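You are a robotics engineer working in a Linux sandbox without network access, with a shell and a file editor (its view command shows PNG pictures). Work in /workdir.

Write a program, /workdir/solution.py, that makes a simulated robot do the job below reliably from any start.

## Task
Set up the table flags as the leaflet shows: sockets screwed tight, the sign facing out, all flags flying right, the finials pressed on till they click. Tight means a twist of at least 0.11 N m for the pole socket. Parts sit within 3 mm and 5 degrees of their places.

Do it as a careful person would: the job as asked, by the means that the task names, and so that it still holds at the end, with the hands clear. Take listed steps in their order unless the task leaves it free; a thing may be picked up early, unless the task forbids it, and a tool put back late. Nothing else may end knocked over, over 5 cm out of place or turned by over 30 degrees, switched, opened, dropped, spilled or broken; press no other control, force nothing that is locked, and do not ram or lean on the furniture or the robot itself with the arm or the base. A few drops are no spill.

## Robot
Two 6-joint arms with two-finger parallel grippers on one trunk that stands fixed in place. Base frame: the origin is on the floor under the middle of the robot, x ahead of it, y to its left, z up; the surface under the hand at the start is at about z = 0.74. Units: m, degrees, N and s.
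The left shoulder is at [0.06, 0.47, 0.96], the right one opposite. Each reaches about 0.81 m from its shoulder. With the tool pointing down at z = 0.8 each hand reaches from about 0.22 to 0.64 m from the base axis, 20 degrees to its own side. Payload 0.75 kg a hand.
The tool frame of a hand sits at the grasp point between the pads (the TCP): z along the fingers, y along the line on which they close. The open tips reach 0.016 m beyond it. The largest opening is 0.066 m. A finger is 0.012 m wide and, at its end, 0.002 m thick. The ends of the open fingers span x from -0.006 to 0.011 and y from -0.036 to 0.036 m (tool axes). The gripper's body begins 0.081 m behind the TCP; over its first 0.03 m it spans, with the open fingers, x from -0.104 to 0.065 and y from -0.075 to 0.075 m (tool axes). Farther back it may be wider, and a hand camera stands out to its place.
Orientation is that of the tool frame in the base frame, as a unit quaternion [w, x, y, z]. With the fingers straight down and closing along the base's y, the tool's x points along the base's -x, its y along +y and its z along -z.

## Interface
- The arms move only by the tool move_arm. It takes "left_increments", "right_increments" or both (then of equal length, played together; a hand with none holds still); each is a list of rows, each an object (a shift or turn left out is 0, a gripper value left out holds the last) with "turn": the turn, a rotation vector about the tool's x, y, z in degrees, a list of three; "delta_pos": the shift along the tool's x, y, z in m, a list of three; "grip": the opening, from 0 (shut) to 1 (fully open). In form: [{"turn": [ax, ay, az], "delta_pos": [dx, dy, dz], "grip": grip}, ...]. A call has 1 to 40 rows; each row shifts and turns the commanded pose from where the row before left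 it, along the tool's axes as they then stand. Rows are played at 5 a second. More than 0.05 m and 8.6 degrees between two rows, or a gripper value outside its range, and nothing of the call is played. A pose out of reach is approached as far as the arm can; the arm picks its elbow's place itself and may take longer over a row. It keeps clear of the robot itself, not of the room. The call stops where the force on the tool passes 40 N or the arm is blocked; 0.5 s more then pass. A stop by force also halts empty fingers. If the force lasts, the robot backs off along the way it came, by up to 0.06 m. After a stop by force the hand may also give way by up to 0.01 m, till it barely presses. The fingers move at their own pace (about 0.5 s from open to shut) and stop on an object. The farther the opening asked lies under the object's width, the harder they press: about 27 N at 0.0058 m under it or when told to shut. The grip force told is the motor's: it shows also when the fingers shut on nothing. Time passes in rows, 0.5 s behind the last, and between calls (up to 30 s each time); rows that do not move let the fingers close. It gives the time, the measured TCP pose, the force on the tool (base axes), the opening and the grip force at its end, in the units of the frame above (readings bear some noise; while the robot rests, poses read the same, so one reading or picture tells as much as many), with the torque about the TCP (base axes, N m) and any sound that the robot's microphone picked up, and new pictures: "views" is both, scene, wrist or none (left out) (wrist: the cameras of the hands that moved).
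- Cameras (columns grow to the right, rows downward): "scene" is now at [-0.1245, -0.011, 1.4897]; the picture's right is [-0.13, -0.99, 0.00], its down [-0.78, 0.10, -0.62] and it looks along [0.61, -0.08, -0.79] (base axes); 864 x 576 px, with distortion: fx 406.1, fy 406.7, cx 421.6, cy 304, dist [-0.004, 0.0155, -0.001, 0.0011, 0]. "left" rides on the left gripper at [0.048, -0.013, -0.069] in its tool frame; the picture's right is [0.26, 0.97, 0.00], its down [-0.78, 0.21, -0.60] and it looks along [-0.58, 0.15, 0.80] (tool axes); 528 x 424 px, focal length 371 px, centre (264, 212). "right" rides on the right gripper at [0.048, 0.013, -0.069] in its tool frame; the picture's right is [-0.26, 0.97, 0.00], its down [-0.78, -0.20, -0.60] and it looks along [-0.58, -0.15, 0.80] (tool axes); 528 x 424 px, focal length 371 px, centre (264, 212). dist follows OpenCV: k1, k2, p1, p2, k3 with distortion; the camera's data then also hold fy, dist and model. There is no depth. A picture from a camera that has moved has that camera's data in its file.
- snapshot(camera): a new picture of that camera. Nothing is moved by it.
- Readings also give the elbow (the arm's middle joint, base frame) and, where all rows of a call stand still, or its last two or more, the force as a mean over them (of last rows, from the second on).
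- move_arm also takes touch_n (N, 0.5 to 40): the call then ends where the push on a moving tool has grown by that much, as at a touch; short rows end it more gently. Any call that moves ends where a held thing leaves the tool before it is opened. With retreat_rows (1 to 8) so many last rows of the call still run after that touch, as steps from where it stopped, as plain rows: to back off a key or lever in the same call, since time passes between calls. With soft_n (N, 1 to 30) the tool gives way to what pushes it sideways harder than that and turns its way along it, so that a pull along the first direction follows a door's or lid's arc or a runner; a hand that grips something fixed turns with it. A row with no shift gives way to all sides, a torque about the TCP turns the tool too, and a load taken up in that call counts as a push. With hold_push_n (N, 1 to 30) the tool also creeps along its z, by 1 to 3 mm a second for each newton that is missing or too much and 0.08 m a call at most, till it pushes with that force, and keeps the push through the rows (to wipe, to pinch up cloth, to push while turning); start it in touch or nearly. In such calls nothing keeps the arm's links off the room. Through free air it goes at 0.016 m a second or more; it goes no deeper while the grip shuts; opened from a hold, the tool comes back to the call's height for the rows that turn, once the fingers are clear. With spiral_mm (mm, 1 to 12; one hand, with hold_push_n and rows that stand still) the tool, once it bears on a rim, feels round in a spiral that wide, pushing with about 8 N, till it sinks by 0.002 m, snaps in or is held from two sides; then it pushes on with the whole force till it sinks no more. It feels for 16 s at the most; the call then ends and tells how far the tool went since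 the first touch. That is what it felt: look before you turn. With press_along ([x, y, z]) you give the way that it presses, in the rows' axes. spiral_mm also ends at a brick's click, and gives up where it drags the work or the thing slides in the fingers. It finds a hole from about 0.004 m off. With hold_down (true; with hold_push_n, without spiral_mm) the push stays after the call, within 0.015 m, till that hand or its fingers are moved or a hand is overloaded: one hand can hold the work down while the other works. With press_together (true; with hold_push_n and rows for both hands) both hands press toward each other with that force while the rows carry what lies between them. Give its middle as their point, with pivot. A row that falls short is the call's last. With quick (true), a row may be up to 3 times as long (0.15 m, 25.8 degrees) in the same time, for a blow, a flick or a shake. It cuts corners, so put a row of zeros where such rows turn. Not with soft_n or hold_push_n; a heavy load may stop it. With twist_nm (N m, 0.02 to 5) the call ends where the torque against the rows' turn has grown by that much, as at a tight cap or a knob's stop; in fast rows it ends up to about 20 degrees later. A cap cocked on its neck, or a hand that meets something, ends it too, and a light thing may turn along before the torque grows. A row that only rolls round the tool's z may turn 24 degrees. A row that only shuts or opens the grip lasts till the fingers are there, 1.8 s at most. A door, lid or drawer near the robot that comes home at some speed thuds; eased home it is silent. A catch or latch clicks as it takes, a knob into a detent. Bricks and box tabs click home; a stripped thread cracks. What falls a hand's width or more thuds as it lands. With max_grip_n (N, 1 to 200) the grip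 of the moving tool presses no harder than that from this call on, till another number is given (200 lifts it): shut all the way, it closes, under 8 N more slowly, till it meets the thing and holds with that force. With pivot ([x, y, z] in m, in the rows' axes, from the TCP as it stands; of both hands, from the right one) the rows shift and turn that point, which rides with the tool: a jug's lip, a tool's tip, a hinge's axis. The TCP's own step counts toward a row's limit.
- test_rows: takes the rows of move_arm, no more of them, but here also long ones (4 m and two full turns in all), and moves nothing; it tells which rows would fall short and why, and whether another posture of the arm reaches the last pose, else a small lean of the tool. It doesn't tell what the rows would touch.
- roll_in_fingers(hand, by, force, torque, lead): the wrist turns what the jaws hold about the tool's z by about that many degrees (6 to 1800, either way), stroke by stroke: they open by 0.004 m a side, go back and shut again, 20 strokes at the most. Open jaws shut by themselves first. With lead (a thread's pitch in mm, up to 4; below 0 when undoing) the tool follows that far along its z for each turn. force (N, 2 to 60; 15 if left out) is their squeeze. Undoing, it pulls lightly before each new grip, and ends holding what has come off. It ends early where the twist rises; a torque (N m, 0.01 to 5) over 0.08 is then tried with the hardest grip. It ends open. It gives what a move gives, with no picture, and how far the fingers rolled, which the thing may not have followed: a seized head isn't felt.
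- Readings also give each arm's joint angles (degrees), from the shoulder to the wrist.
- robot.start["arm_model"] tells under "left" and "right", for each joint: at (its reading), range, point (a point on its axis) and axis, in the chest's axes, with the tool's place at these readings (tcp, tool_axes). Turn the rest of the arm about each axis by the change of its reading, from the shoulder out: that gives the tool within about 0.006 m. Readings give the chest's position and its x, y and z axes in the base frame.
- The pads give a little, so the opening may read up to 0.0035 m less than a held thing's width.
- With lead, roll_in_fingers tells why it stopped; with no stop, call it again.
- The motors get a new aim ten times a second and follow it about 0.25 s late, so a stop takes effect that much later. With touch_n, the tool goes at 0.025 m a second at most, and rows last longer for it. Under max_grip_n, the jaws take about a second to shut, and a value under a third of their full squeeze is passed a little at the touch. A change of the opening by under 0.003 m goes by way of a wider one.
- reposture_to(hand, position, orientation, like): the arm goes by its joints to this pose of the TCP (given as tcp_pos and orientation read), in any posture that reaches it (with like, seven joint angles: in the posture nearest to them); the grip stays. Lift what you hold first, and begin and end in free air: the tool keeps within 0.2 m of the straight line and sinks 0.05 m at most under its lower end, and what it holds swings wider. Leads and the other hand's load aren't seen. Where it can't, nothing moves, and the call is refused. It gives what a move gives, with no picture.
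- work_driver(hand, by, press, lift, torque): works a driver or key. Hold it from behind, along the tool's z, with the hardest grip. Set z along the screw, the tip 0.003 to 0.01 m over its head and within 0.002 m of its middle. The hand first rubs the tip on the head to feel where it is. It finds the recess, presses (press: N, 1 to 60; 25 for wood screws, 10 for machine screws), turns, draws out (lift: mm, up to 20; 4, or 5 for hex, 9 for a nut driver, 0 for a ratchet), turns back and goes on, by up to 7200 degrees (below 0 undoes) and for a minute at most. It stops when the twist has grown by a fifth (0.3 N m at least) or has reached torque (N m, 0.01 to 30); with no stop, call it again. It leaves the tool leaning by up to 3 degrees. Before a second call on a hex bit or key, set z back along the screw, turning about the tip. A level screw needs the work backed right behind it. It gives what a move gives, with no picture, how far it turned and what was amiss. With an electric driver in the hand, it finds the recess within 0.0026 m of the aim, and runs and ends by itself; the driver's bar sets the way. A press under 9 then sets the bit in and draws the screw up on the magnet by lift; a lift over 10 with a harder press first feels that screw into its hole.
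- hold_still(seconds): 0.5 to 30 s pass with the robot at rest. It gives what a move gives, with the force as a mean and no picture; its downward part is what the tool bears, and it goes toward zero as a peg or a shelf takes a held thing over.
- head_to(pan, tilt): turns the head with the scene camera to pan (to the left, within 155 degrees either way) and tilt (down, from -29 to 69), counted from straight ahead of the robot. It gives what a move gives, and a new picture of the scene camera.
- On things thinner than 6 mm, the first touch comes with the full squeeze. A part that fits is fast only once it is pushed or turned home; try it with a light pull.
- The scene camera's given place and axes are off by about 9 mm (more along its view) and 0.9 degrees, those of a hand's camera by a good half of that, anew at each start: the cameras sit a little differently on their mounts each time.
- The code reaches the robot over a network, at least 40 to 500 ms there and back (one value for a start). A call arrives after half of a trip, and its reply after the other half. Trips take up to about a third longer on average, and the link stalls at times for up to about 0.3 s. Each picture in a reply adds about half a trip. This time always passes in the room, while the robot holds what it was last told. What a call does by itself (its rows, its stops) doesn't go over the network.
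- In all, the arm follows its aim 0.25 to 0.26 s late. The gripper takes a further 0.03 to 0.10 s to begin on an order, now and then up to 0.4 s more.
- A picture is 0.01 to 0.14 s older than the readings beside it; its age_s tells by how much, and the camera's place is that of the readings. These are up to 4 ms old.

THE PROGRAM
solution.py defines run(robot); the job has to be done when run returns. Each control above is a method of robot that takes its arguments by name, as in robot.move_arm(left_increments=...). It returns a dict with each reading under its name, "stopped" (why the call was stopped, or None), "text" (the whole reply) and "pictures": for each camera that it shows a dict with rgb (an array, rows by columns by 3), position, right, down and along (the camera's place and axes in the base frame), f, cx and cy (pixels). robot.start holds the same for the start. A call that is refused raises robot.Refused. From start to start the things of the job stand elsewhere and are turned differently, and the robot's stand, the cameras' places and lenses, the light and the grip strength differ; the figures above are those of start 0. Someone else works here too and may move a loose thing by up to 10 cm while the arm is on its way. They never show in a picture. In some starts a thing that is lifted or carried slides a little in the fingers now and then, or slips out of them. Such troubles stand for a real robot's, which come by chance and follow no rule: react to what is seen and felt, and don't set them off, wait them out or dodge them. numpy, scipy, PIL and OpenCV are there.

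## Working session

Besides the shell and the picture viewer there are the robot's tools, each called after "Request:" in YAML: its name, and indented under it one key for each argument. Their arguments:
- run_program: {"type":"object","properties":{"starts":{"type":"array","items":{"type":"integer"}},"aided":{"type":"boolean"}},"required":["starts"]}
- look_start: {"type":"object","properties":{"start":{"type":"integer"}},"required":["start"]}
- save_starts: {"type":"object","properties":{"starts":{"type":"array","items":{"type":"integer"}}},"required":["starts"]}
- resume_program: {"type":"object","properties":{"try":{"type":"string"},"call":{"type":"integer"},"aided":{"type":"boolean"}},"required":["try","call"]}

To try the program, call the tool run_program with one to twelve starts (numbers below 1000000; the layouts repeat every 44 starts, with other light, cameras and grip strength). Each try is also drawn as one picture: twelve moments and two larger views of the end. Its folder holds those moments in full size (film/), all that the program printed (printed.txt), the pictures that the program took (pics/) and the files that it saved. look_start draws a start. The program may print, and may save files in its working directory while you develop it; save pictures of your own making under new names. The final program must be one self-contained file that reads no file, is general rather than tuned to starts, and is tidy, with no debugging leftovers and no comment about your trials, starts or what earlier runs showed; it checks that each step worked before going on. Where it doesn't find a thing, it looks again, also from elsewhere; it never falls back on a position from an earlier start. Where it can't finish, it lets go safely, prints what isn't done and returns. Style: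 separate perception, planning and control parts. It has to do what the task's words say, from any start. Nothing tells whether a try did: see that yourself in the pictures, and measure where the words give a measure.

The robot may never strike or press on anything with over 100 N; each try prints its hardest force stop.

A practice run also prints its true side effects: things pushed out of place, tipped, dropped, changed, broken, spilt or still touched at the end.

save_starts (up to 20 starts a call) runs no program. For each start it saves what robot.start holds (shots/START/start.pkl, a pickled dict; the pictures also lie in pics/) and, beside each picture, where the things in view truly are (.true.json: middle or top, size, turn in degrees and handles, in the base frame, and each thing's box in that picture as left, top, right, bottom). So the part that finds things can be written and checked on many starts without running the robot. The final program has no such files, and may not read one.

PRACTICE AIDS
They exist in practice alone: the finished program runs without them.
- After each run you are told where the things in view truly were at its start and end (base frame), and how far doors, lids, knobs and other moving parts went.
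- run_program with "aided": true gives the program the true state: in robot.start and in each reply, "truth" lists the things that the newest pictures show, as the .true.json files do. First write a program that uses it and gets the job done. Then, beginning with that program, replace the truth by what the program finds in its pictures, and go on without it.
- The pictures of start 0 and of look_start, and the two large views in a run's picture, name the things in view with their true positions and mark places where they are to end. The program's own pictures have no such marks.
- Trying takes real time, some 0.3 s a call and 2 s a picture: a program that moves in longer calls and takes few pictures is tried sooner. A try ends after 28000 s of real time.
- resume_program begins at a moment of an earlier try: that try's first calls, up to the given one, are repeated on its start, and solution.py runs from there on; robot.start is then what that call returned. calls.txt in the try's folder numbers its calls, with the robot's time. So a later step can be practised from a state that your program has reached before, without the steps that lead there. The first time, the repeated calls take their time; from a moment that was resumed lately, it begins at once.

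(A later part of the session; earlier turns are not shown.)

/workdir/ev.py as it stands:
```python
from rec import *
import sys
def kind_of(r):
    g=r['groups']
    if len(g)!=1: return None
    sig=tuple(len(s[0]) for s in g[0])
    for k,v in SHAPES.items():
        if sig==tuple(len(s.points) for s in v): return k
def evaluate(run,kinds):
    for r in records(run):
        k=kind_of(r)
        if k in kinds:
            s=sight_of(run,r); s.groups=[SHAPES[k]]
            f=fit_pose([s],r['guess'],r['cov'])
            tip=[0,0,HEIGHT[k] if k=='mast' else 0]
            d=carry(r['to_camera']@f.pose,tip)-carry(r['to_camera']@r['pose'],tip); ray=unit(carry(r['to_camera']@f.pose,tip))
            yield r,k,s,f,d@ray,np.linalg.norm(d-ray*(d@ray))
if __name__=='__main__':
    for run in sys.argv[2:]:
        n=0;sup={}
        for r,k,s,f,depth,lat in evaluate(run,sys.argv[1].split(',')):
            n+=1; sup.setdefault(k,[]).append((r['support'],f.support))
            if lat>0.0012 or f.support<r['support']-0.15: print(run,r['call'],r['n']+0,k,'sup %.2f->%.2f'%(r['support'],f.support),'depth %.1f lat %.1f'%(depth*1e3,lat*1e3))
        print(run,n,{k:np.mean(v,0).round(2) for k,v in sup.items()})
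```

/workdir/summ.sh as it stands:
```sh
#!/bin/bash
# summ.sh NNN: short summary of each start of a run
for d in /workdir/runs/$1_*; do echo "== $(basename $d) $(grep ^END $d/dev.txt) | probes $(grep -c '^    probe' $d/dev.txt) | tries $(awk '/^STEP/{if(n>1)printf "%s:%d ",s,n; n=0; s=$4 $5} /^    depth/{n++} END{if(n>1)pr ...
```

```bash
cd /workdir; cat dev/p5*.py
```

```text
# ---- taking and passing parts ----

WIDTH = {'socket': 0.0184, 'finial': 0.0166, 'pole': 0.008, 'flag': 0.014, 'sign': 0.004}
LEAST_SUPPORT = {'socket': 0.55, 'finial': 0.55, 'pole': 0.35, 'flag': 0.35, 'sign': 0.35}


def look_at(hands, spot, slope):
    """Has the hand that can do it best take a picture of a spot: (hand, view)."""
    options = [(*viewpoint(hand.space(FULL_OPENING, ignore=[hand.other]), hand.mount, spot, slope), hand) for hand in hands]
    _, tool, hand = min(options, key=lambda option: option[0])
    if tool is None:
        raise Setback('no hand can get a close look')
    hand.other.go_home()
    hand.travel(tool, FULL_OPENING)
    return hand, hand.look()


def close_on(hand, part, tool, doubt):
    """Goes to a tool pose on a part, following the part with the camera, and shuts the fingers on it."""
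    on_part, where = inverse(part.pose) @ tool, part.pose
    middle = pose(carry(on_part, PAD))
    hand.travel(backed(tool), OPENING[part.kind])
    for distance, share in ((0.018, 1.0), (0.0, 0.1)):
        fit = hand.find(hand.look(), part.kind, where, seen_from(middle, doubt * share))
        if not fit.good or fit.support < LEAST_SUPPORT[part.kind]:
            raise Lost(f'the {part.kind} is not where it was')
        where = part.pose = fit.pose
        hand.slide(backed(where @ on_part, distance))
    hand.settle(where @ on_part)
    hand.grip(0)
    log('    opening', mm(hand.opening), hand.reply[hand.side + '_finger_force'])  #dev
    if abs(hand.opening + 0.0014 - (0.002 if on_cloth(part.kind, inverse(on_part)) else WIDTH[part.kind])) > 0.0022:
        raise Lost(f'the fingers missed the {part.kind}')
    hand.load, hand.load_width, hand.in_hand = part, hand.opening, inverse(hand.tool) @ where


def take(hand, part, hold, giver=None):
    """Grips a part as planned, and lifts it or has the giver let go of it."""
    space = hand.space(OPENING[part.kind], ignore=[part] if giver else [part, hand.other])
    tool = visit(space, part.kind, part.pose, 0.0 if giver else LIFT, hold.in_hand, -LENIENCE)[1]
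    if tool is None:
        raise Setback(f'the {hand.side} hand cannot reach the {part.kind}')
    if giver:
        close_on(hand, part, tool, spread(3.5, 2.0))
        let_go(giver)
    else:
        hand.other.go_home()
        close_on(hand, part, tool, resting_doubt(part.pose, 4, 2, 1.5, 0.4 if part.upright else 3))
        hand.slide(shifted(hand.tool, LIFT * UP), step=0.006)
    if not hand.look().load_fit.good and hand.load_width < 0.002:
        hand.load = None
        raise Lost(f'the {part.kind} did not come along')


def let_go(hand):
    """Opens the fingers and draws them back."""
    part, hand.load = hand.load, None
    hand.grip(OPENING[part.kind])
    hand.slide(backed(hand.tool))


def hover(hand, where, rise):
    """Brings the load to rise above a pose. Gives the tool's pose for the load at that pose."""
    kind = hand.load.kind
    _, tool, raised = visit(hand.space(OPENING[kind], ignore=[hand.other]), kind, where, rise, hand.in_hand, -LENIENCE)
    if tool is None:
        raise Setback(f'the {hand.side} hand cannot bring the {kind} to its place')
    hand.other.go_home()
    hand.travel(raised)
    hand.look()
    return tool


def aligned(hand, where):
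    """The tool's pose that has the load at this pose; all but the sign keep their own heading."""
    held = hand.held
    if hand.load.kind != 'sign':
        where = pose(where[:3, 3], turn_between(held[:3, 2], where[:3, 2]) @ held[:3, :3])
    return where @ inverse(hand.in_hand)


def sink(hand, mouth, depth, force):
    """Lowers the load into a mouth till it stops under a push of force, or snaps in. Gives how deep it went."""
    foot, push = hand.in_hand[:3, 3], 0.0
    level, up = aligned(hand, mouth), mouth[:3, 2] if mouth[2, 2] > 0.9 else UP
    for _ in range(40):
        reached = mouth[2, 3] - hand.held[2, 3]
        stride = 0.002 if push else np.clip(depth - reached - 0.002, 0.003, 0.025 if reached > 0.005 else 0.003)
        hand.nudge(shifted(level, -(reached + stride) * up), foot, push, free=reached + stride < -0.002)
        gained = mouth[2, 3] - hand.held[2, 3] - reached
        log('      sink', push, mm(hand.held[:3, 3] - mouth[:3, 3]), hand.force)  #dev
        if gained < 0.0008 and push >= force or reached + gained > depth + 0.005 or hand.heard_snap:
            break
        if gained < 0.0008 or gained > 0.002:
            push = np.clip(push + (force / 2 if gained < 0.0008 else -force / 2), 0, force)
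    reached = mouth[2, 3] - hand.held[2, 3]
    hand.follow([hand.q], free=False)
    return reached


def set_down(hand, station):
    """Puts the load on the board and lets go of it."""
    part, hand.heard_snap = hand.load, False
    hover(hand, station, 0.015)
    hand.settle(aligned(hand, shifted(station, 0.006 * UP)), hand.in_hand[:3, 3])
    sink(hand, station, 0.004, 1.0)
    part.pose = pose(np.r_[hand.held[:2, 3], station[2, 3]], station[:3, :3])
    let_go(hand)


def lay_down(hand):
    """Leaves the load on a free spot of the board."""
    part = hand.load
    space = hand.space(OPENING[part.kind], ignore=[hand.other])
    spots = [pose([x, y, BOARD_Z]) for x, y in product((-0.12, -0.06, -0.02), np.arange(-0.2, 0.31, 0.05))]
    spots = [spot for spot in spots if cdist(carry_beads(spot, BEADS[part.kind])[:, :3], space.obstacles[:, :3]).min() > 0.03]
    if spots:
        set_down(hand, min(spots, key=lambda spot: visit(space, part.kind, spot, 0.015, hand.in_hand)[0]))


def hand_over(giver, station, next_holds):
    """Passes the load to the other hand in the air, in the easiest of the given holds."""
    part, taker = giver.load, giver.other
    hover(giver, station, 0.0)
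    space = taker.space(OPENING[part.kind], ignore=[part], also=[giver.spheres(backed(giver.tool))])
    hold = best_grasp(space, part.kind, next_holds, part.pose, 0.0)[1]
    if hold is None:
        raise Setback(f'the {taker.side} hand cannot take the {part.kind} over')
    take(taker, part, hold, giver)


def fetch(hands, part, seat, rise):
    """Gets a part into a hand that can bring it to its seat, and gives that hand."""
    for _ in range(7):
        way = plan_carry(hands, part, seat, rise)
        if way.hand is None:
            raise Setback(f'neither hand can bring the {part.kind} to its place')
        log('plan', part.kind, '%.1f' % way.cost, way.hand.side, way.station is not None and mm(way.station[:3, 3]))  #dev
        if way.hand.load is not part:
            take(way.hand, part, way.hold)
        elif way.station is None:
            return way.hand
        elif part.kind in SET_DOWN:
            set_down(way.hand, way.station)
        else:
            hand_over(way.hand, way.station, way.next_holds)
    raise Setback(f'the {part.kind} could not be passed on')


# ---- fitting one part into another ----

@dataclass
class Joint:
    """How deep a part goes over or into its bearer, how hard it is pushed, and how well it must be aimed."""
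    depth: float
    force: float
    tolerance: float
    angle: float = 1.5 * DEG

    @property
    def rise(self):
        return self.depth + 0.014


JOINTS = {'socket': Joint(0.007, 2, 0.0010), 'sign': Joint(0.007, 3, 0.0010, 0.6 * DEG),
          'pole': Joint(0.027, 3, 0.0007), 'flag': Joint(HEIGHT['mast'], 3, 0.0007), 'finial': Joint(0.0074, 5, 0.0007)}
BEARER_DOUBT = {'socket': spread(np.array([1.5, 1.5, 0.5]), 0.5), 'pole': spread(np.array([1.5, 1.5, 0.7]), 0.9),
                'mast': spread(np.array([2, 2, 0.7]), np.array([1, 1, 2.5]))}


def mouth_of(kind, where):
    top = carry(where, HEIGHT[kind] * UP)
    return pose(top, where[:3, :3] if kind == 'slot' else turn_between(UP, where[:3, 2]))


class Aim:
    """Where a hand must take its load's foot to meet the top of a bearer, as pictures of both have shown it."""

    def __init__(self, hand, bearer):
        self.hand, self.bearer, self.watcher = hand, bearer, None
        self.pose, self.doubt = mouth_of(bearer.kind, bearer.pose), spread(2.5, 0.8)
        self.ray, self.depth_doubt = np.array([1.0, 0, 0]), 0.001

    @property
    def miss(self):
        """The load's pose as seen from the mouth."""
        return to_twist(inverse(self.pose) @ self.hand.held)

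    def post_watcher(self, tools):
        """Brings the other hand's camera to the side, clear of this hand at the given poses."""
        hand, other = self.hand, self.hand.other
        space = other.space(FULL_OPENING, also=[hand.spheres(tool) for tool in tools])
        sight = self.bearer.top - carry(hand.tool, hand.mount[:3, 3])
        slope, width = (18 * DEG, 0.0) if self.bearer.kind in BEARER_DOUBT else (32 * DEG, 0.15)
        tool = viewpoint(space, other.mount, self.bearer.top, slope, width, across=sight)[1]
        if tool is not None:
            other.travel(tool, FULL_OPENING)
            self.watcher, self.ray = other, unit(self.bearer.top - carry(tool, other.mount[:3, 3]))

    def find_bearer(self, hand, view):
        """The bearer in a picture. What belongs to the plinth is as well known as the hand's place."""
        kind, where = self.bearer.kind, self.bearer.pose
        if kind in BEARER_DOUBT:
            return hand.find(view, kind, where, BEARER_DOUBT[kind])
        return replace(view.fit, pose=where, covariance=seen_from(inverse(where) @ hand.tool, view.doubt))

    def take_in(self, load, bearer, blur=np.zeros(3)):
        """Takes in the fits of the load and of the bearer from one picture, with more doubt along blur. True if they served."""
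        if not (load.good and bearer.good):
            return False
        believed = self.hand.held
        seen = self.pose @ inverse(mouth_of(self.bearer.kind, bearer.pose)) @ load.pose
        frame = inverse(pose(load.pose[:3, 3]))
        noise = (seen_from(frame @ load.pose, load.covariance) + seen_from(frame @ bearer.pose, bearer.covariance)
                 + spread(0.15, 0.2))
        noise[:3, :3] += np.outer(blur, blur)
        keyed = self.bearer.kind == 'slot'
        swing = to_twist(believed @ inverse(seen))[3:] if keyed else np.cross(seen[:3, 2], believed[:3, 2])
        gain = self.doubt @ np.linalg.inv(self.doubt + noise)
        step = gain @ np.r_[believed[:3, 3] - seen[:3, 3], swing]
        self.pose = pose(self.pose[:3, 3] + step[:3], turn(step[3:] * [1, 1, keyed]) @ self.pose[:3, :3])
        self.doubt = self.doubt - gain @ self.doubt
        log('    aim step', mm(step[:3]), dg(step[3:]), 'miss', mm(self.miss[:3]), dg(self.miss[3:]), 'sd', mm(np.sqrt(np.diag(self.doubt))[:3]))  #dev
        return True

    def glance(self, jolt=0.0):
        """Looks with the holding hand's camera. After a touch the load may have shifted by jolt, in mm and degrees."""
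        hand, before = self.hand, self.hand.held
        view = hand.look()
        self.pose = hand.held @ inverse(before) @ self.pose
        shift, swing = gap(before, hand.held)
        self.doubt = self.doubt + spread(0.6 + jolt + shift / MM, 0.3 + jolt + swing / DEG)
        if self.take_in(replace(view.load_fit, pose=hand.held), self.find_bearer(hand, view)):
            self.depth_doubt = 0.004

    def glance_from_behind(self):
        """Under a tall load the bearer is out of the holding hand's picture, so the hand steps back for a look."""
        hand = self.hand
        start = shifted(hand.tool, (self.pose[2, 3] + 0.010 - hand.held[2, 3]) * UP)
        back, space = -unit(start[:3, 2] * [1, 1, 0]), hand.space(loaded=True)
        runs = [[shifted(start, share * distance * back) for share in (0.25, 0.5, 0.75, 1)] for distance in (0.11, 0.08)]
        run = space.easiest(runs, lambda run: -30 * gap(start, run[-1])[0])[1]
        if run:
            hand.slide(start)
            hand.slide(run[-1])
            self.glance(jolt=1.0)
            hand.slide(start)

    def observe(self, jolt=0.0):
        """Looks with both cameras."""
        hand, watcher = self.hand, self.watcher
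        self.glance(jolt)
        if watcher:
            view = watcher.look()
            bearer = self.find_bearer(watcher, view.behind(hand.load.solids()))
            guess = mouth_of(self.bearer.kind, bearer.pose) @ inverse(self.pose) @ hand.held
            load = watcher.find(view, hand.load.kind, guess, spread(2.0 + jolt / 2, 1.0 + jolt))
            self.take_in(load, bearer, self.depth_doubt * self.ray)

    def line_up(self, joint, offset):
        """Brings the load just over a pose that is given from the mouth, till the pictures show it there."""
        hand = self.hand
        for count in range(5):
            height = 0.003 if count or hand.held[2, 3] < (self.pose @ offset)[2, 3] + 0.009 else 0.007
            goal = aligned(hand, shifted(self.pose @ offset, height * UP))
            hand.settle(goal, hand.in_hand[:3, 3], 0.8 * joint.tolerance, joint.angle, rounds=6)
            self.observe()
            goal = aligned(hand, self.pose @ offset)
            miss = (hand.held - self.pose @ offset)[:3, 3]
            if np.hypot(*miss[:2]) < joint.tolerance and gap(hand.tool, goal)[1] < 1.5 * joint.angle and miss[2] < 0.006:
                return


def withdraw(hand, height):
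    hand.slide(shifted(hand.tool, max(height, 0.002) * UP), step=0.006, free=False)


def plug(aim, joint, offset):
    """One try to put a round part on, aimed a little aside. True if it went all the way."""
    hand = aim.hand
    aim.line_up(joint, pose(offset))
    reached = sink(hand, aim.pose @ pose(offset), joint.depth, joint.force)
    log('    depth', mm(reached))  #dev
    if hand.heard_snap if hand.load.kind == 'finial' else reached > 0.9 * joint.depth - 0.0022:
        return True
    withdraw(hand, max(reached, 0) + 0.004)
    return False


SIGN_TILT, SIGN_INSET, SIGN_DIP = 4 * DEG, 0.004, 0.0045
SIGN_PROBES = np.array([-0.4, -1.1, 0.3, -1.8, 1.0, -0.4, -2.5, 1.7]) * MM


def tilted_sign(end, tilt, corner):
    """The sign's pose from the slot's mouth, with the lower corner of one end so far from its place."""
    pivot = np.array([0, end * 0.06, 0])
    return pose(pivot + corner, turn([-end * tilt, 0, 0])) @ pose(-pivot)


def highest_corner(offset):
    """The height of the sign's higher foot corner, from a twist of its pose."""
    return offset[2] + 0.06 * abs(offset[3])


def slot_in(aim, joint, offset):
    """One try to put the sign in: a corner first, then along to the slot's end, then level. True if it is in."""
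    hand = aim.hand
    end = np.sign(hand.tool[1, 0] - 0.5 * hand.tool[1, 2])

    def corner():
        return carry(hand.in_hand, [0, end * 0.06, 0])

    def corner_from_mouth():
        return carry(inverse(aim.pose) @ hand.tool, corner())

    def over(aside, inset, height, tilt=SIGN_TILT):
        return aligned(hand, aim.pose @ tilted_sign(end, tilt, [aside, -end * inset, height]))

    aim.line_up(joint, tilted_sign(end, SIGN_TILT, [0, -end * SIGN_INSET, 0]))
    for aside in SIGN_PROBES + offset[0] / 3:
        hand.settle(over(aside, SIGN_INSET, 0.0025), corner(), 0.0004, joint.angle, rounds=3)
        for depth in (0.0005, 0.003, SIGN_DIP):
            hand.nudge(over(aside, SIGN_INSET, -depth), corner(), free=False, exact=depth < 0.001)
        aim.observe(jolt=0.7)
        log('    probe', mm(aside), mm(corner_from_mouth()), plinth(hand.robot))  #dev
        if corner_from_mouth()[2] < -0.002:
            break
        withdraw(hand, 0.003)
    else:
        return False
    aside = corner_from_mouth()[0]
    for beyond in (0.003, 0.005):
        for height, share in ((-SIGN_DIP, 1), (-0.006, 0.6), (-0.007, 0.3), (-0.0075, 0)):
            hand.nudge(over(aside, -beyond, height, share * SIGN_TILT), corner(), free=False, exact=False)
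        sink(hand, aim.pose @ pose([aside, end * 0.001, 0]), joint.depth, joint.force)
        aim.observe(jolt=2.0)
        if abs(aim.miss[0]) < 0.0035 and highest_corner(aim.miss) < -0.0025:
            return True
        if corner_from_mouth()[2] > -0.002:
            break
    withdraw(hand, 0.012)
    return False


# Along and across the watching camera's line of sight.
SEARCH_OFFSETS = np.array([(0, 0, 0), (0, 0, 0), (1.2, 0, 0), (-1.2, 0, 0), (0, 1, 0), (0, -1, 0)]) * MM


def mate(hand, bearer, seat):
    """Puts the load over or into its bearer, and keeps hold of it. Gives the hand that has the best view of it."""
    kind, hand.heard_snap = hand.load.kind, False
    joint = JOINTS[kind]
    seated = hover(hand, seat, joint.rise)
    aim = Aim(hand, bearer)
    aim.post_watcher([seated, backed(seated)])
    try:
        for count, offset in enumerate(carry(pose(rotation=turn_z(np.arctan2(aim.ray[1], aim.ray[0]))), SEARCH_OFFSETS)):
            if kind == 'pole' and count < 2:
                aim.glance_from_behind()
            aim.observe(jolt=0.5)
            if (slot_in if kind == 'sign' else plug)(aim, joint, offset):
                return aim.watcher if aim.watcher and kind == 'sign' else hand
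        raise Setback(f'the {kind} does not go onto the {bearer.kind}')
    except Setback:
        if hand.load:
            withdraw(hand, aim.pose[2, 3] + 0.014 - hand.held[2, 3])
        raise


def swing_flag(hand):
    """Turns the held flag round its pole till it flies to the right."""
    for _ in range(3):
        error = yaw_of(hand.held)
        if abs(error) < 1.0 * DEG:
            return
        count = int(abs(error) / (4 * DEG)) + 1
        flags = [hand.held @ pose(rotation=turn_z(-error * k / count)) for k in range(1, count + 1)]
        hand.follow(hand.postures([flag @ inverse(hand.in_hand) for flag in flags]), free=False)
        hand.look()


# ---- screwing ----

THREAD_TURN, THREAD_LENGTH = 1090 * DEG, 0.003
SNUG_TWIST, TIGHT_TWIST = 0.10, 0.15


class Screwing:
    """Turns a socket down its stud: in long strokes by its neck, then in short ones by its knurled base."""

    def __init__(self, socket, stud):
        self.socket, self.stud, self.turned, self.arc, self.hold = socket, stud, 0.0, None, None

    def tool_at(self, heading):
        self.socket.pose = pose(self.stud + max(0, 1 - self.turned / THREAD_TURN) * THREAD_LENGTH * UP)
        return pose(self.socket.foot, turn_z(heading)) @ inverse(self.hold.in_hand)

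    def heading(self):
        return self.arc.outward + yaw_of(pose(rotation=turn_z(-self.arc.outward)) @ self.arc.hand.tool)

    def sweep(self, goal, step, **options):
        hand, start = self.arc.hand, self.heading()
        headings = np.linspace(start, goal, int(abs(goal - start) / step) + 2)[1:]
        return hand.follow(hand.postures([self.tool_at(heading) for heading in headings]), **options)

    def stroke(self, centre, half, step, twist):
        """One grip and turn. True if the twist rose to the given limit."""
        hand = self.arc.hand
        centre = np.clip(centre, self.arc.low + half, self.arc.high - half)
        self.sweep(centre + half, 7.5 * DEG)
        hand.settle(self.tool_at(centre + half), tolerance=0.0007)
        start = self.heading()
        hand.grip(0)
        width = hand.opening
        if not 0.014 < width < 0.030:
            raise Setback('the fingers missed the socket')
        stopped = not self.sweep(centre - half, step, twist_nm=twist, free=False)
        self.turned += start - self.heading()
        log('stroke', dg([start - self.arc.outward, self.heading() - self.arc.outward]), 'total', dg(self.turned), twist, stopped, mm(width), mm((self.tool_at(self.heading()) - hand.tool)[:3, 3]), hand.reply[hand.side + '_ft_torque'][2], peek(hand, self.stud))  #dev
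        hand.grip(width + 0.011)
        return stopped

    def approach(self, hold, heading, distances):
        hand, self.hold = self.arc.hand, hold
        for distance in distances:
            hand.look()
            hand.slide(backed(self.tool_at(heading), distance))

    def tighten(self, hands):
        arc = self.arc = max((widest_arc(hand, self.socket) for hand in hands), key=lambda arc: arc.merit)
        if arc.hand is None:
            raise Setback('neither hand can turn the socket')
        hand, short = arc.hand, min(16 * DEG, (arc.high - arc.low) / 2)
        middle, self.hold = np.clip(arc.outward, arc.low + short, arc.high - short), neck_grasp(arc.lean)
        log('arc', hand.side, dg([arc.low - arc.outward, arc.high - arc.outward]), arc.lean)  #dev
        hand.other.go_home()
        hand.travel(backed(self.tool_at(middle)), 0.030)
        self.approach(neck_grasp(arc.lean), middle, (0.018, 0.0))
        while self.turned < THREAD_TURN - 70 * DEG:
            half = min(arc.high - arc.low, THREAD_TURN - 50 * DEG - self.turned) / 2
            if self.stroke(middle, half, 6 * DEG, SNUG_TWIST) and self.turned > 0.85 * THREAD_TURN:
                break
        self.sweep(middle, 7.5 * DEG)
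        hand.grip(0.040)
        self.approach(base_grasp(arc.lean), middle, (0.008, 0.0))
        stops = 0
        for _ in range(14):
            stops += self.stroke(middle, short, 2 * DEG, TIGHT_TWIST) and self.turned > THREAD_TURN - 30 * DEG
            if stops >= 2 and self.turned > THREAD_TURN + 30 * DEG or stops >= 5:
                break
        hand.slide(backed(hand.tool))
        for each in hands:
            each.calibration.loosen()
        hand.look()
        if stops < 2:
            raise Setback('the socket does not get tight')
```

```bash
cd /workdir; cat dev/p6*.py dev/devtools.py dev/xbase.py dev/xall.py
```

```text
# ======================================================================================
# The job
# ======================================================================================

PLACES = ('right', 'middle', 'left')
FLAG_COLOURS = ('purple', 'orange', 'teal')
KIT = ([('pole', 'brass')] * 3 + [('flag', colour) for colour in FLAG_COLOURS] + [('sign', 'red')]
       + [('socket', 'brass')] * 3 + [('finial', 'brass')] * 3)
HEAD_POSES = ((0, 52), (18, 58), (-18, 58), (0, 44))
LOOKOUTS = [np.array([x, y, BOARD_Z]) for x, y in product((0.1, -0.1), (0.25, 0.0, -0.25))]
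SEATED_DOUBT = {'socket': spread(np.array([1.5, 1.5, 3]), 1.5), 'pole': spread(np.array([1.5, 1.5, 4]), 1.5),
                'sign': spread(np.array([0.7, 1.5, 3]), np.array([2.5, 1, 0.6])), 'finial': spread(4, 3),
                'flag': spread(np.array([3, 4, 4]), np.array([2, 1.5, 3]))}
POLE_LEAN = 2 * DEG
TRIES = 5


class Job:
    """Keeps track of the parts, and takes the leaflet's steps in their order."""

    def __init__(self, robot):
        self.robot, self.hands, self.fitted = robot, [], {}
        self.parts = [Part('pole', pose(cup)) for cup in CUPS]
        self.chosen, self.screwing = None, {}

    # ---- finding things ----

    def overviews(self):
        """Pictures of the board from one head pose after the other, each with the board's pose."""
        for pan, tilt in HEAD_POSES:
            view = View(self.robot.head_to(pan=pan, tilt=tilt)['pictures']['scene'])
            board = find_board(view)
            if board is not None:
                yield view, board

    def views(self):
        """Pictures to search for parts in: the head's first, then the hands'."""
        for hand in self.hands:
            hand.go_home()
        yield from (view for view, _ in self.overviews())
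        for spot in LOOKOUTS:
            yield look_at(self.hands, spot, 70 * DEG)[1]

    def take_stock(self, view):
        """Replaces what is known of the loose parts by what a picture shows."""
        survey = Survey(view)
        found = [part for part in self.parts if part.fitted]
        found += [pole for pole in (Part('pole', pose(cup)) for cup in CUPS) if survey.shows(pole) > 0.25]
        for part in found:
            survey.explain(part.solids())
        for kind, colour in KIT:
            if sum((part.kind, part.colour) == (kind, colour) for part in found) < KIT.count((kind, colour)):
                where = survey.search(kind, colour)
                if where is not None:
                    found.append(Part(kind, where, colour))
                    survey.explain(found[-1].solids())
        self.parts[:] = found
        log_stock(self, view)  #dev

    def choose(self, kind, colour):
        """Finds a loose part of this kind. Those farthest right go first, as the places do, and lying ones last."""
        for view in self.views():
            self.take_stock(view)
            loose = [part for part in self.parts if (part.kind, part.colour) == (kind, colour) and not part.fitted]
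            lying = None
            for part in sorted(loose, key=lambda part: part.foot[1]):
                if kind not in SET_DOWN or self.inspect(part):
                    if part.upright:
                        return part
                    lying = lying or part
            if lying:
                return lying
        raise Setback(f'no {kind} is to be found')

    def inspect(self, part):
        """Has a close look at how a small part stands or lies. False if it isn't there."""
        middle = (part.foot + part.top) / 2
        _, view = look_at(self.hands, middle, 50 * DEG)
        fit = identify(view, part.kind, middle)
        log_identify(self, view, part, fit)  #dev
        if fit.support < LEAST_SUPPORT[part.kind]:
            return False
        part.pose = fit.pose
        if part.upright:
            part.pose = pose(np.r_[part.foot[:2], surface_z(part.foot)])
        return True

    # ---- the steps ----

    def prepare(self):
        """Finds the board, and learns where the cameras sit and how the arms bend."""
        board = next((board for _, board in self.overviews()), None)
        if board is None:
            raise Setback('the board is not to be found')
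        if not self.hands:
            left, right = self.hands = [Hand(self.robot, side, inverse(board), self.parts) for side in ('left', 'right')]
            left.other, right.other = right, left
        for hand in self.hands:
            hand.slide(shifted(hand.tool, max(0, hand.home[2, 3] - hand.tool[2, 3]) * UP), step=0.03)
        self.take_stock(next(self.views()))
        for hand in self.hands:
            hand.find_mount()
            for tool in calibration_poses(hand):
                hand.travel(tool)
                hand.look(with_board=True)
            hand.go_home()

    def install(self, kind, colour, bearer, place):
        """Fits a part of the kit onto its bearer, and checks that it stays there."""
        joint = JOINTS[kind]
        seat = mouth_of(bearer.kind, bearer.pose) @ pose(-joint.depth * UP)
        part = self.chosen = self.chosen or self.choose(kind, colour)
        hand = fetch(self.hands, part, seat, joint.rise)
        viewer = mate(hand, bearer, seat)
        if kind == 'flag':
            swing_flag(hand)
        let_go(hand)
        fit = viewer.find(viewer.look(), kind, shifted(seat, 0.001 * UP), SEATED_DOUBT[kind])
        offset = to_twist(inverse(seat) @ fit.pose)
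        log('  seated', kind, mm(offset[:3]), dg(offset[3:]))  #dev
        if not fit.good:
            raise Lost(f'the {kind} did not stay on the {bearer.kind}')
        if (highest_corner(offset) if kind == 'sign' else offset[2]) > max(0.004, joint.depth / 4) and kind != 'finial':
            part.pose = fit.pose
            raise Setback(f'the {kind} is not all the way down')
        part.pose, part.fitted = seat, True
        self.fitted[kind, place], self.chosen = part, None

    def fit_socket(self, place):
        self.install('socket', 'brass', Part('stud', pose(STUDS[place])), place)

    def fit_sign(self):
        self.install('sign', 'red', Part('slot', pose(SLOT)), 1)

    def fit_pole(self, place):
        self.install('pole', 'brass', self.fitted['socket', place], place)

    def fit_flag(self, place):
        pole = self.fitted['pole', place]
        self.install('flag', FLAG_COLOURS[place], pole, place)
        pole.pose = pose(pole.foot, turn([POLE_LEAN, 0, 0]))
        self.fitted['flag', place].pose = pole.pose @ pose(COLLAR * UP)

    def fit_finial(self, place):
        self.install('finial', 'brass', Part('mast', self.fitted['flag', place].pose), place)

    def trim_flag(self, place):
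        """Checks from above that a flag flies to the right, and turns it if it doesn't."""
        flag = self.fitted['flag', place]
        for _ in range(4):
            hand, view = look_at(self.hands, carry(flag.pose, [0, -0.05, 0.07]), 65 * DEG)
            fit = hand.find(view, 'flag', flag.pose, spread(2, np.array([1, 1, 12])))
            log('  flag yaw', dg(yaw_of(fit.pose)))  #dev
            if not fit.good:
                raise Setback('the flag is not to be seen')
            flag.pose = flag.pose @ pose(rotation=turn_z(yaw_of(fit.pose) - yaw_of(flag.pose)))
            if abs(yaw_of(flag.pose)) < 2.5 * DEG:
                return
            hand, tool = plan_swing(self.hands, flag)
            if hand is None:
                raise Setback('neither hand can turn the flag')
            hand.other.go_home()
            upright = flag.pose @ pose(rotation=turn_z(-yaw_of(flag.pose)))
            close_on(hand, flag, tool, spread(2, 1.5))
            swing_flag(hand)
            let_go(hand)
            flag.pose = upright
        raise Setback('the flag does not stay turned')

    def steps(self):
        """What is to be done, in order: (name, action)."""
        yield 'finding the board', self.prepare
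        for place, name in enumerate(PLACES):
            yield f'putting the {name} socket on', partial(self.fit_socket, place)
            yield f'screwing the {name} socket tight', partial(self.tighten_socket, place)
        yield 'putting the sign in', self.fit_sign
        for words, action in (('putting the {} pole in', self.fit_pole), ('putting the {} flag on', self.fit_flag),
                              ('pressing the {} finial on', self.fit_finial), ('setting the {} flag right', self.trim_flag)):
            for place, name in enumerate(PLACES):
                yield words.format(name), partial(action, place)

    def tighten_socket(self, place):
        self.screwing.setdefault(place, Screwing(self.fitted['socket', place], STUDS[place])).tighten(self.hands)

    # ---- when something goes wrong ----

    def recover(self, setback):
        """Frees the empty hands and takes them out of the way."""
        if isinstance(setback, Lost) and not any(hand.load for hand in self.hands):
            self.chosen = None
        for hand in self.hands:
            with suppress(Setback):
                if not hand.load and gap(hand.tool, hand.home)[0] > 0.03:
                    hand.grip(min(hand.opening + 0.016, FULL_OPENING))
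                    hand.slide(backed(hand.tool, 0.03))
            with suppress(Setback):
                if not hand.load:
                    hand.go_home()

    def attempt(self, name, action):
        for count in range(TRIES):
            for hand in self.hands:
                hand.whim = min(count, 2)
            log('STEP', name, self.robot.calls, self.robot.last['time_s'])  #dev
            try:
                action()
                return True
            except Setback as setback:
                print(f'{name}: {setback}')
                log('SETBACK', setback)  #dev
                self.recover(setback)
        return False

    def finish(self):
        """Lays down whatever is still held, and takes the hands clear."""
        for hand in self.hands:
            if hand.load:
                with suppress(Setback):
                    lay_down(hand)
        self.recover(None)


def run(robot):
    job = Job(robot)
    steps = list(job.steps())
    while steps and job.attempt(*steps[0]):
        steps.pop(0)
    job.finish()
    print('Not done: ' + '; '.join(name for name, _ in steps) if steps else 'The table flags are set up.')


# ---------------- development only ----------------
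import os, pickle, time
np.set_printoptions(precision=4, suppress=True, linewidth=200)
_LOGF = None
def log(*a):
    global _LOGF
    if _LOGF is None: _LOGF = open('dev.txt', 'w')
    print(*a, file=_LOGF, flush=True)
def mm(v): return (np.asarray(v) * 1000).round(1)
def dg(v): return (np.asarray(v) / DEG).round(1)
_N = [0]
_TIMES = open('times.txt', 'w')
def show(view, items=(), name=''):
    im = cv2.resize(view.rgb, None, fx=2, fy=2, interpolation=cv2.INTER_CUBIC)
    for groups, M, col in items:
        for g in groups:
            for _, pts, _ in view.outline(g, M, 4):
                for u in view.pixels(pts): cv2.circle(im, (int(u[0] * 2 + 1), int(u[1] * 2 + 1)), 1, col, -1)
    _N[0] += 1
    os.makedirs('dbg', exist_ok=True)
    if view.size[0] < 600: im = im[::-1, ::-1].copy()
    cv2.putText(im, f'{_N[0]} {name}', (10, 30), 0, 1, (255, 255, 0), 2)
    cv2.imwrite(f'dbg/{_N[0]:03d}_{name}.jpg', im[..., ::-1], [cv2.IMWRITE_JPEG_QUALITY, 88])
def extra(r):
    return ' | '.join(l for l in r['text'].split('\n') if l and not l.startswith(('time_s', 'left_', 'right_', 'chest', 'head pan', 'left joints allow', 'right joints allow', 'pictures')))
class Spy:
    def __init__(self, robot): self._r = robot; self.calls = 0; self.last = robot.start; self.B = None
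    def __getattr__(self, n):
        f = getattr(self._r, n)
        if not callable(f) or isinstance(f, type): return f
        def g(**k):
            t0 = time.time(); r = f(**k); self.calls += 1; print(self.calls, n, '%.2f' % (time.time() - t0), '%.1f' % (r.get('time_s', 0) - self.last.get('time_s', 0)), len(r.get('pictures') or {}), '%.1f' % time.process_time(), file=_TIMES, flush=True); self.last = r if 'time_s' in r else self.last
            if 'truth' in r and r.get('pictures'): self.truth = r['truth']
            e = extra(r)
            if e: log(f'   [call {self.calls} t={r.get("time_s")}] {e[:300]}')
            return r
        return g
NAMES = {'pole socket': 'socket', 'ball finial': 'finial', 'flag pole': 'pole', 'welcome sign': 'sign', 'teal flag': 'flag', 'orange flag': 'flag', 'purple flag': 'flag'}
def truth_near(spy, kind, p):
    c = [t for t in getattr(spy, 'truth', []) if NAMES.get(t['name']) == kind]
    if not c: return None
    t = min(c, key=lambda t: np.linalg.norm(np.array(t['centre']) - spy.B - p))
    return "%s %d %d" % (mm(np.array(t["centre"]) - spy.B).astype(int), t["yaw"], t["tilt"])
def checkpoint(name, robot, *things):
    hands = [t for t in things if isinstance(t, Hand)]
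    keep = [(h.robot, h.reply) for h in hands]
    for h in hands: h.robot = h.reply = None
    import copyreg, io
    class P(pickle.Pickler):
        def persistent_id(self, o): return o.__name__ if isinstance(o, type) and o.__name__ in globals() and o.__module__ == Hand.__module__ else None
    with open(f'ck_{name}.pkl', 'wb') as f: P(f).dump((robot.calls, robot.B, things))
    for h, k in zip(hands, keep): h.robot, h.reply = k
    log('CHECKPOINT', name, 'call', robot.calls)
def restore(path, robot):
    class U(pickle.Unpickler):
        def persistent_load(self, n): return globals()[n]
    calls, B, things = U(open('/workdir/runs/' + path, 'rb')).load()
    robot = Spy(robot); robot.calls = calls; robot.B = B
    for h in things:
        if isinstance(h, Hand): h.robot = robot; h.read(robot.start)
    return (robot,) + tuple(things)
SAVE = False
RECORD = False
_fit_pose = fit_pose
def fit_pose(sights, guess, covariance, tries=3):
    f = _fit_pose(sights, guess, covariance, tries)
    if RECORD and sights[0].view.size[0] < 600 and len(sights) == 1 and tries > 2:
        v = sights[0].view; flat = lambda s: (s.points, s.tone)
        _FITS.append(dict(call=_SPY[0].calls, focal=v.focal, centre=v.centre, covers=[flat(c) for c in v.covers], groups=[[flat(s) for s in g] for g in sights[0].groups], to_camera=sights[0].to_camera, guess=guess, cov=covariance, pose=f.pose, support=f.support, n=_N[0], truth=getattr(_SPY[0], 'truth', None), B=_SPY[0].B))
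        pickle.dump(_FITS.pop(), _FITF); _FITF.flush()
    return f
_FITS = []; _FITF = open('fits.pkl', 'wb'); _SPY = [None]
_look = Hand.look
def look(h, with_board=False):
    t0 = h.tool; v = _look(h, with_board); e = to_twist(inverse(t0) @ h.tool)
    s = f'{h.side[0]} look {_N[0] + 1} c{h.robot.calls} sup {v.fit.support:.2f}/{v.fit.points} inn {mm(e[:3])} {dg(np.linalg.norm(e[3:]))}'
    items = [(h.landmarks(with_board), inverse(v.pose), (255, 0, 0))]
    cov = v.covers
    if h.load:
        f = v.load_fit; c = centre(h.load)
        s += f' held {f.support:.2f}/{f.points} pad {mm(carry(inverse(h.in_hand), PAD))} c {mm(c)} tilt {dg(angle_between(h.load.axis, UP))} T {truth_near(h.robot, h.load.kind, c)}'
        v.covers = cov[:8]
        items.append(([SHAPES[h.load.kind]], inverse(h.mount) @ h.in_hand, (0, 255, 0)))
    log(s); show(v, items, h.load.kind if h.load else ''); v.covers = cov; v.items = items
    return v
Hand.look = look
_find = Hand.find
def overlay(h, v, kind, f):
    if SAVE: pickle.dump(dict(rgb=v.rgb, focal=v.focal, centre=v.centre, pose=v.pose, covers=[c.points for c in v.covers], kind=kind, fit=f.pose), open(f'dbg/{_N[0]:03d}_{kind}.pkl', 'wb'))
    _N[0] -= 1; cov = v.covers; v.covers = cov[:8]
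    v.items.append(([SHAPES[kind]], inverse(v.pose) @ f.pose, (0, 255, 255)))
    show(v, v.items, h.load.kind if h and h.load else ''); v.covers = cov
def find(h, v, kind, guess, doubt):
    f = _find(h, v, kind, guess, doubt); p = Part(kind, f.pose); c = centre(p)
    log(f'    find {kind} {f.support:.2f}/{f.points} moved {mm(f.pose[:3, 3] - guess[:3, 3])} c {mm(c)} tilt {dg(angle_between(p.axis, UP))} T {truth_near(h.robot, kind.replace("mast", "flag"), c)}')
    overlay(h, v, kind, f)
    return f
Hand.find = find
_mount = Hand.find_mount
def find_mount(h):
    f = _mount(h); log(h.side, 'mount %.2f' % f.support, mm(f.pose[:3, 3])); return f
Hand.find_mount = find_mount
def centre(p): return carry(p.pose, [0, -0.0525 if p.kind in ('flag', 'mast') else 0, HEIGHT[p.kind.replace('mast', 'flag')] / 2])
def plinth(robot):
    t = [t for t in getattr(robot, 'truth', []) if t['name'] == 'flag plinth']
    return t and (mm(t[0]['centre'] - robot.B)[:2], t[0]['yaw'])
def peek(h, stud):
    if not PEEK: return ''
    h.robot.snapshot(camera=h.side); return truth_near(h.robot, 'socket', stud), plinth(h.robot)
PEEK = False
def log_stock(job, view):
    out = []
    for p in job.parts:
        if p.fitted: continue
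        c = centre(p); t = [t for t in getattr(job.robot, 'truth', []) if NAMES.get(t['name']) == p.kind]
        e = min([np.linalg.norm((t['centre'] - job.robot.B - c)[:2]) for t in t], default=-.001)
        out.append('%s%s%.0f' % (p.kind[:2], '' if p.upright else 'L', e * 1000))
    log('stock', ' '.join(out), 'plinth', plinth(job.robot))
    show(view, [([p.solids() for p in job.parts], inverse(view.pose), (0, 255, 255))], 'scene')
def log_identify(job, view, part, f):
    p = Part(part.kind, f.pose); c = centre(p)
    log(f'    identify {p.kind} {f.support:.2f}/{f.points} c {mm(c)} tilt {dg(angle_between(p.axis, UP))} T {truth_near(job.robot, p.kind, c)}')
    overlay(None, view, p.kind, f)
def spy(robot):
    robot = _SPY[0] = Spy(robot); T = robot.start.get('truth'); robot.B = np.zeros(3)
    if T: robot.B = np.array([t for t in T if t['name'] == 'flag board'][0]['centre']) * [1, 1, 0]
    return robot
class _P(pickle.Pickler):
    def persistent_id(self, o):
        if isinstance(o, Spy): return 'ROBOT'
        if isinstance(o, dict) and 'text' in o and 'stopped' in o: return 'REPLY'
        return o.__name__ if isinstance(o, type) and o.__name__ in globals() and o.__module__ == Hand.__module__ else None
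def save_job(job, k):
    with open(f'ck_{k}_{job.robot.calls}.pkl', 'wb') as f: _P(f).dump((job.robot.calls, job.robot.B, k, job))
def load_job(path, robot):
    robot = _SPY[0] = Spy(robot)
    class U(pickle.Unpickler):
        def persistent_load(self, n): return robot if n == 'ROBOT' else robot.start if n == 'REPLY' else globals()[n]
    robot.calls, robot.B, k, job = U(open('/workdir/runs/' + path, 'rb')).load()
    return job, k
def do_steps(job, which):
    steps = list(job.steps())
    for k in which:
        if k: save_job(job, k)
        if not job.attempt(*steps[k]): print('FAILED', steps[k][0]); break
    job.finish(); log('END', job.robot.calls, job.robot.last['time_s'])
_PLAYF = open('plays.pkl', 'wb')
_play = Servo.play
def play(h, aims=(), opening=None, **o):
    q0, c0 = h.q, h.command
    try: return _play(h, aims, opening, **o)
    finally:
        pickle.dump(dict(call=h.robot.calls, side=h.side, q0=q0, c0=c0, aims=np.array(aims), q=h.q, force=h.force, torque=np.array(h.reply[h.side + '_ft_torque']), trim=h.trim, stopped=h.reply['stopped'], tag=TAG[0], want=getattr(h, 'want', None), load=bool(getattr(h, 'load', None))), _PLAYF); _PLAYF.flush(); h.want = None
Servo.play = play
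_follow = Servo.follow
def follow(h, path, bend=0.0, free=True, exact=False, **o):
    h.want = (path[-1], bend, free, exact); return _follow(h, path, bend, free, exact, **o)
Servo.follow = follow
TAG = ['']
RECORD = True
def run(robot):
    job = Job(spy(robot))
    do_steps(job, range(len(list(job.steps()))))
```

```bash
cd /workdir; cat off.py; cat st.py; cat ov.py; cat sub.py; ./summ.sh 031; grep -n -E "STEP|SETBACK|arc" runs/031_start86/dev.txt | tail -22; ls runs/031_start86/*.pkl
```

```text
from lib import *
import pickle, json
np.set_printoptions(precision=3, suppress=True, linewidth=200)
NAMES = {'pole socket': 'socket', 'ball finial': 'finial', 'flag pole': 'pole', 'welcome sign': 'sign', 'teal flag': 'flag', 'orange flag': 'flag', 'purple flag': 'flag'}
class FR: pass
def load(n):
    r = FR(); r.start = pickle.load(open(f'/workdir/shots/{n}/start.pkl','rb'))
    T = json.load(open(f'/workdir/shots/{n}/pics/000_scene.true.json'))['things']
    B = np.array([t for t in T if t['name'] == 'flag board'][0]['centre']) * [1, 1, 0]
    parts = []
    for t in T:
        k = NAMES.get(t['name'])
        if k:
            p = np.array(t['centre']) - B; p[2] = t['foot_top_z'][0]
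            if k == 'flag': p[1] = -0.265
            parts.append(Part(k, pose(p), t['name'].split()[0]))
    L, R = (Hand(r, s, pose(-B), parts) for s in ('left', 'right'))
    L.other, R.other = R, L
    return r, B, parts, L, R, T
def heading(h, p):
    d = p - carry(h.calibration.base, h.linkage.shoulder); return np.arctan2(d[1], d[0])
import lib as _lib
def ck(path):
    class U(pickle.Unpickler):
        def persistent_load(self, n): return None if n in ('ROBOT','REPLY') else getattr(_lib, n)
    calls, B, k, job = U(open('/workdir/runs/' + path, 'rb')).load()
    return job, B
def plays(run):
    f=open(f'/workdir/runs/{run}/plays.pkl','rb'); out=[]
    while True:
        try: out.append(pickle.load(f))
        except EOFError: return out
from off import *
import sys
def state(n,upto,order=(0,1,2)):
    r,B,parts,L,R,T=load(n); hands=[L,R]
    for h in hands: h.q=h.calibration.joints(h.home)
    fitted={}
    seq=[('socket',k) for k in range(3)]+[('sign',1)]+[('pole',k) for k in range(3)]+[('flag',k) for k in order]+[('finial',k) for k in range(3)]
    for kind,k in seq:
        bearer={'socket':lambda:Part('stud',pose(STUDS[k])),'sign':lambda:Part('slot',pose(SLOT)),'pole':lambda:fitted['socket',k],'flag':lambda:fitted['pole',k],'finial':lambda:Part('mast',fitted['flag',k].pose)}[kind]()
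        j=JOINTS[kind]; seat=mouth_of(bearer.kind,bearer.pose)@pose(-j.depth*UP)
        part=sorted([p for p in parts if p.kind==kind and not p.fitted and (kind!='flag' or p.colour==FLAG_COLOURS[k])],key=lambda p:p.foot[1])[0]
        if (kind,k)==upto: return hands,part,seat,j.rise,parts
        part.pose,part.fitted=seat,True; fitted[kind,k]=part
        if kind=='flag':
            pole=fitted['pole',k]; pole.pose=pose(pole.foot,turn([POLE_LEAN,0,0])); part.pose=pole.pose@pose(COLLAR*UP)
if __name__=='__main__':
  for n in (5,43,8):
    hands,part,seat,rise,parts=state(n,('flag',1))
    print('start',n)
    for height,lean,head in [(30,40,-90+o) for o in (-15,0,15,30,40,55)]+[(35,60,-90+o) for o in (-15,0,15,30,40,55)]+[(45,70,-90+o) for o in (0,30,40,55)]+[(60,l,90+o) for l in (10,20,30,45) for o in (-30,-20,-10,0)]:
        g=grasp(height,lean,0,head,short=abs(head+90)/13 if head<0 else 0); row=[]
        for h in hands:
            sp=h.space(OPENING['flag'],ignore=[part,h.other])
            row+= [visit(sp,'flag',part.pose,LIFT,g.in_hand)[0],visit(sp,'flag',seat,rise,g.in_hand)[0]]
        if np.isfinite(row[1]) or np.isfinite(row[3]): print(height,lean,head,np.round(row,1))
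from ev import *
from mont import mont
def overlay(s,poses,z=3,size=(200,170),centre=None):
    v=s.view; im=cv2.resize(v.rgb,None,fx=z,fy=z,interpolation=cv2.INTER_CUBIC)
    for p,col in poses:
        for _,pts,_ in s.outlines(p,3):
            for u in v.pixels(pts): cv2.circle(im,(int((u[0]+.5)*z),int((u[1]+.5)*z)),1,col,-1)
    c=v.pixels(carry(s.to_camera@poses[0][0],centre)); x=int(np.clip(c[0]-size[0]/2,0,528-size[0])); y=int(np.clip(c[1]-size[1]/2,0,424-size[1]))
    return Image.fromarray(im[y*z:(y+size[1])*z,x*z:(x+size[0])*z]).rotate(180)
if __name__=='__main__':
    ims=[]
    for a in sys.argv[1:]:
        run,calls=a.split(':'); calls=list(map(int,calls.split(',')))
        for r in records(run):
            k=kind_of(r)
            if r['call'] in calls and k in('mast','flag','pole'):
                s=sight_of(run,r); s.groups=[SHAPES[k]]; f=fit_pose([s],r['guess'],r['cov'])
                ims.append(overlay(s,[(f.pose,(0,255,0)),(r['pose'],(255,0,255))],centre=[0,0,{'mast':.06,'flag':.035,'pole':.04}[k]]))
    mont(ims,'v/a.png',3)
def sub(f,a,b,n=1):
    f='/workdir/dev/'+f; s=open(f).read(); assert a in s,(f,a); open(f,'w').write(s.replace(a,b,n))
def cut(f,a,b,new):
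    f='/workdir/dev/'+f; s=open(f).read(); i=s.index(a); j=s.index(b,i) if b else len(s); open(f,'w').write(s[:i]+new+s[j:])
== 031_start47 END 160 271.1 | probes 0 | tries  | yaw 
== 031_start48 END 686 1246.1 | probes 2 | tries  | yaw 
== 031_start49 END 1013 1868.3 | probes 1 | tries rightsocket:2  | yaw -0.5 -1.0 0.2 
== 031_start50 END 1229 1838.6 | probes 1 | tries leftflag:6 leftflag:6  | yaw 0.5 -0.1 0.4 
== 031_start54 END 944 1493.7 | probes 12 | tries leftsocket:2  | yaw 
== 031_start58 END 1104 2078.8 | probes 1 | tries leftflag:4  | yaw -0.4 1.6 -0.7 
== 031_start65 END 957 1811.6 | probes 1 | tries  | yaw 1.2 -0.6 0.4 
== 031_start70 END 950 1656.2 | probes 1 | tries  | yaw -0.1 3.0 -0.4 0.6 
== 031_start75 END 1005 1622.2 | probes 1 | tries  | yaw -0.9 1.0 0.5 
== 031_start85 END 1684 2887.8 | probes 1 | tries leftflag:6 leftfinial:2 leftfinial:6 leftfinial:5  | yaw -4.1 0.6 -7.3 0.2 26.7 28.1 -1.7 
   [call 1566 t=2696.3] heard: pop
== 031_start86 END 301 489.1 | probes 0 | tries rightsocket:2  | yaw 
== 031_start87 END 1065 1887.0 | probes 2 | tries  | yaw -1.2 -0.8 -0.6 
1:STEP finding the board 0 0.0
11:STEP putting the right socket on 40 59.9
73:STEP screwing the right socket tight 112 154.1
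74:arc right [-65.  65.] 30
94:STEP putting the middle socket on 196 328.7
115:SETBACK the socket is not where it was
116:STEP putting the middle socket on 232 389.3
164:STEP screwing the middle socket tight 295 476.8
165:arc right [-40.  40.] 50
166:SETBACK the right hand has no free way
167:STEP screwing the middle socket tight 301 489.1
168:arc right [-40.  40.] 50
169:SETBACK the right hand has no free way
170:STEP screwing the middle socket tight 301 489.1
171:arc right [-40.  40.] 50
172:SETBACK the right hand has no free way
173:STEP screwing the middle socket tight 301 489.1
174:arc right [-40.  40.] 50
175:SETBACK the right hand has no free way
176:STEP screwing the middle socket tight 301 489.1
177:arc right [-40.  40.] 50
178:SETBACK the right hand has no free way
runs/031_start86/ck_1_40.pkl
runs/031_start86/ck_2_112.pkl
runs/031_start86/ck_3_196.pkl
runs/031_start86/ck_4_295.pkl
runs/031_start86/fits.pkl
runs/031_start86/plays.pkl
```

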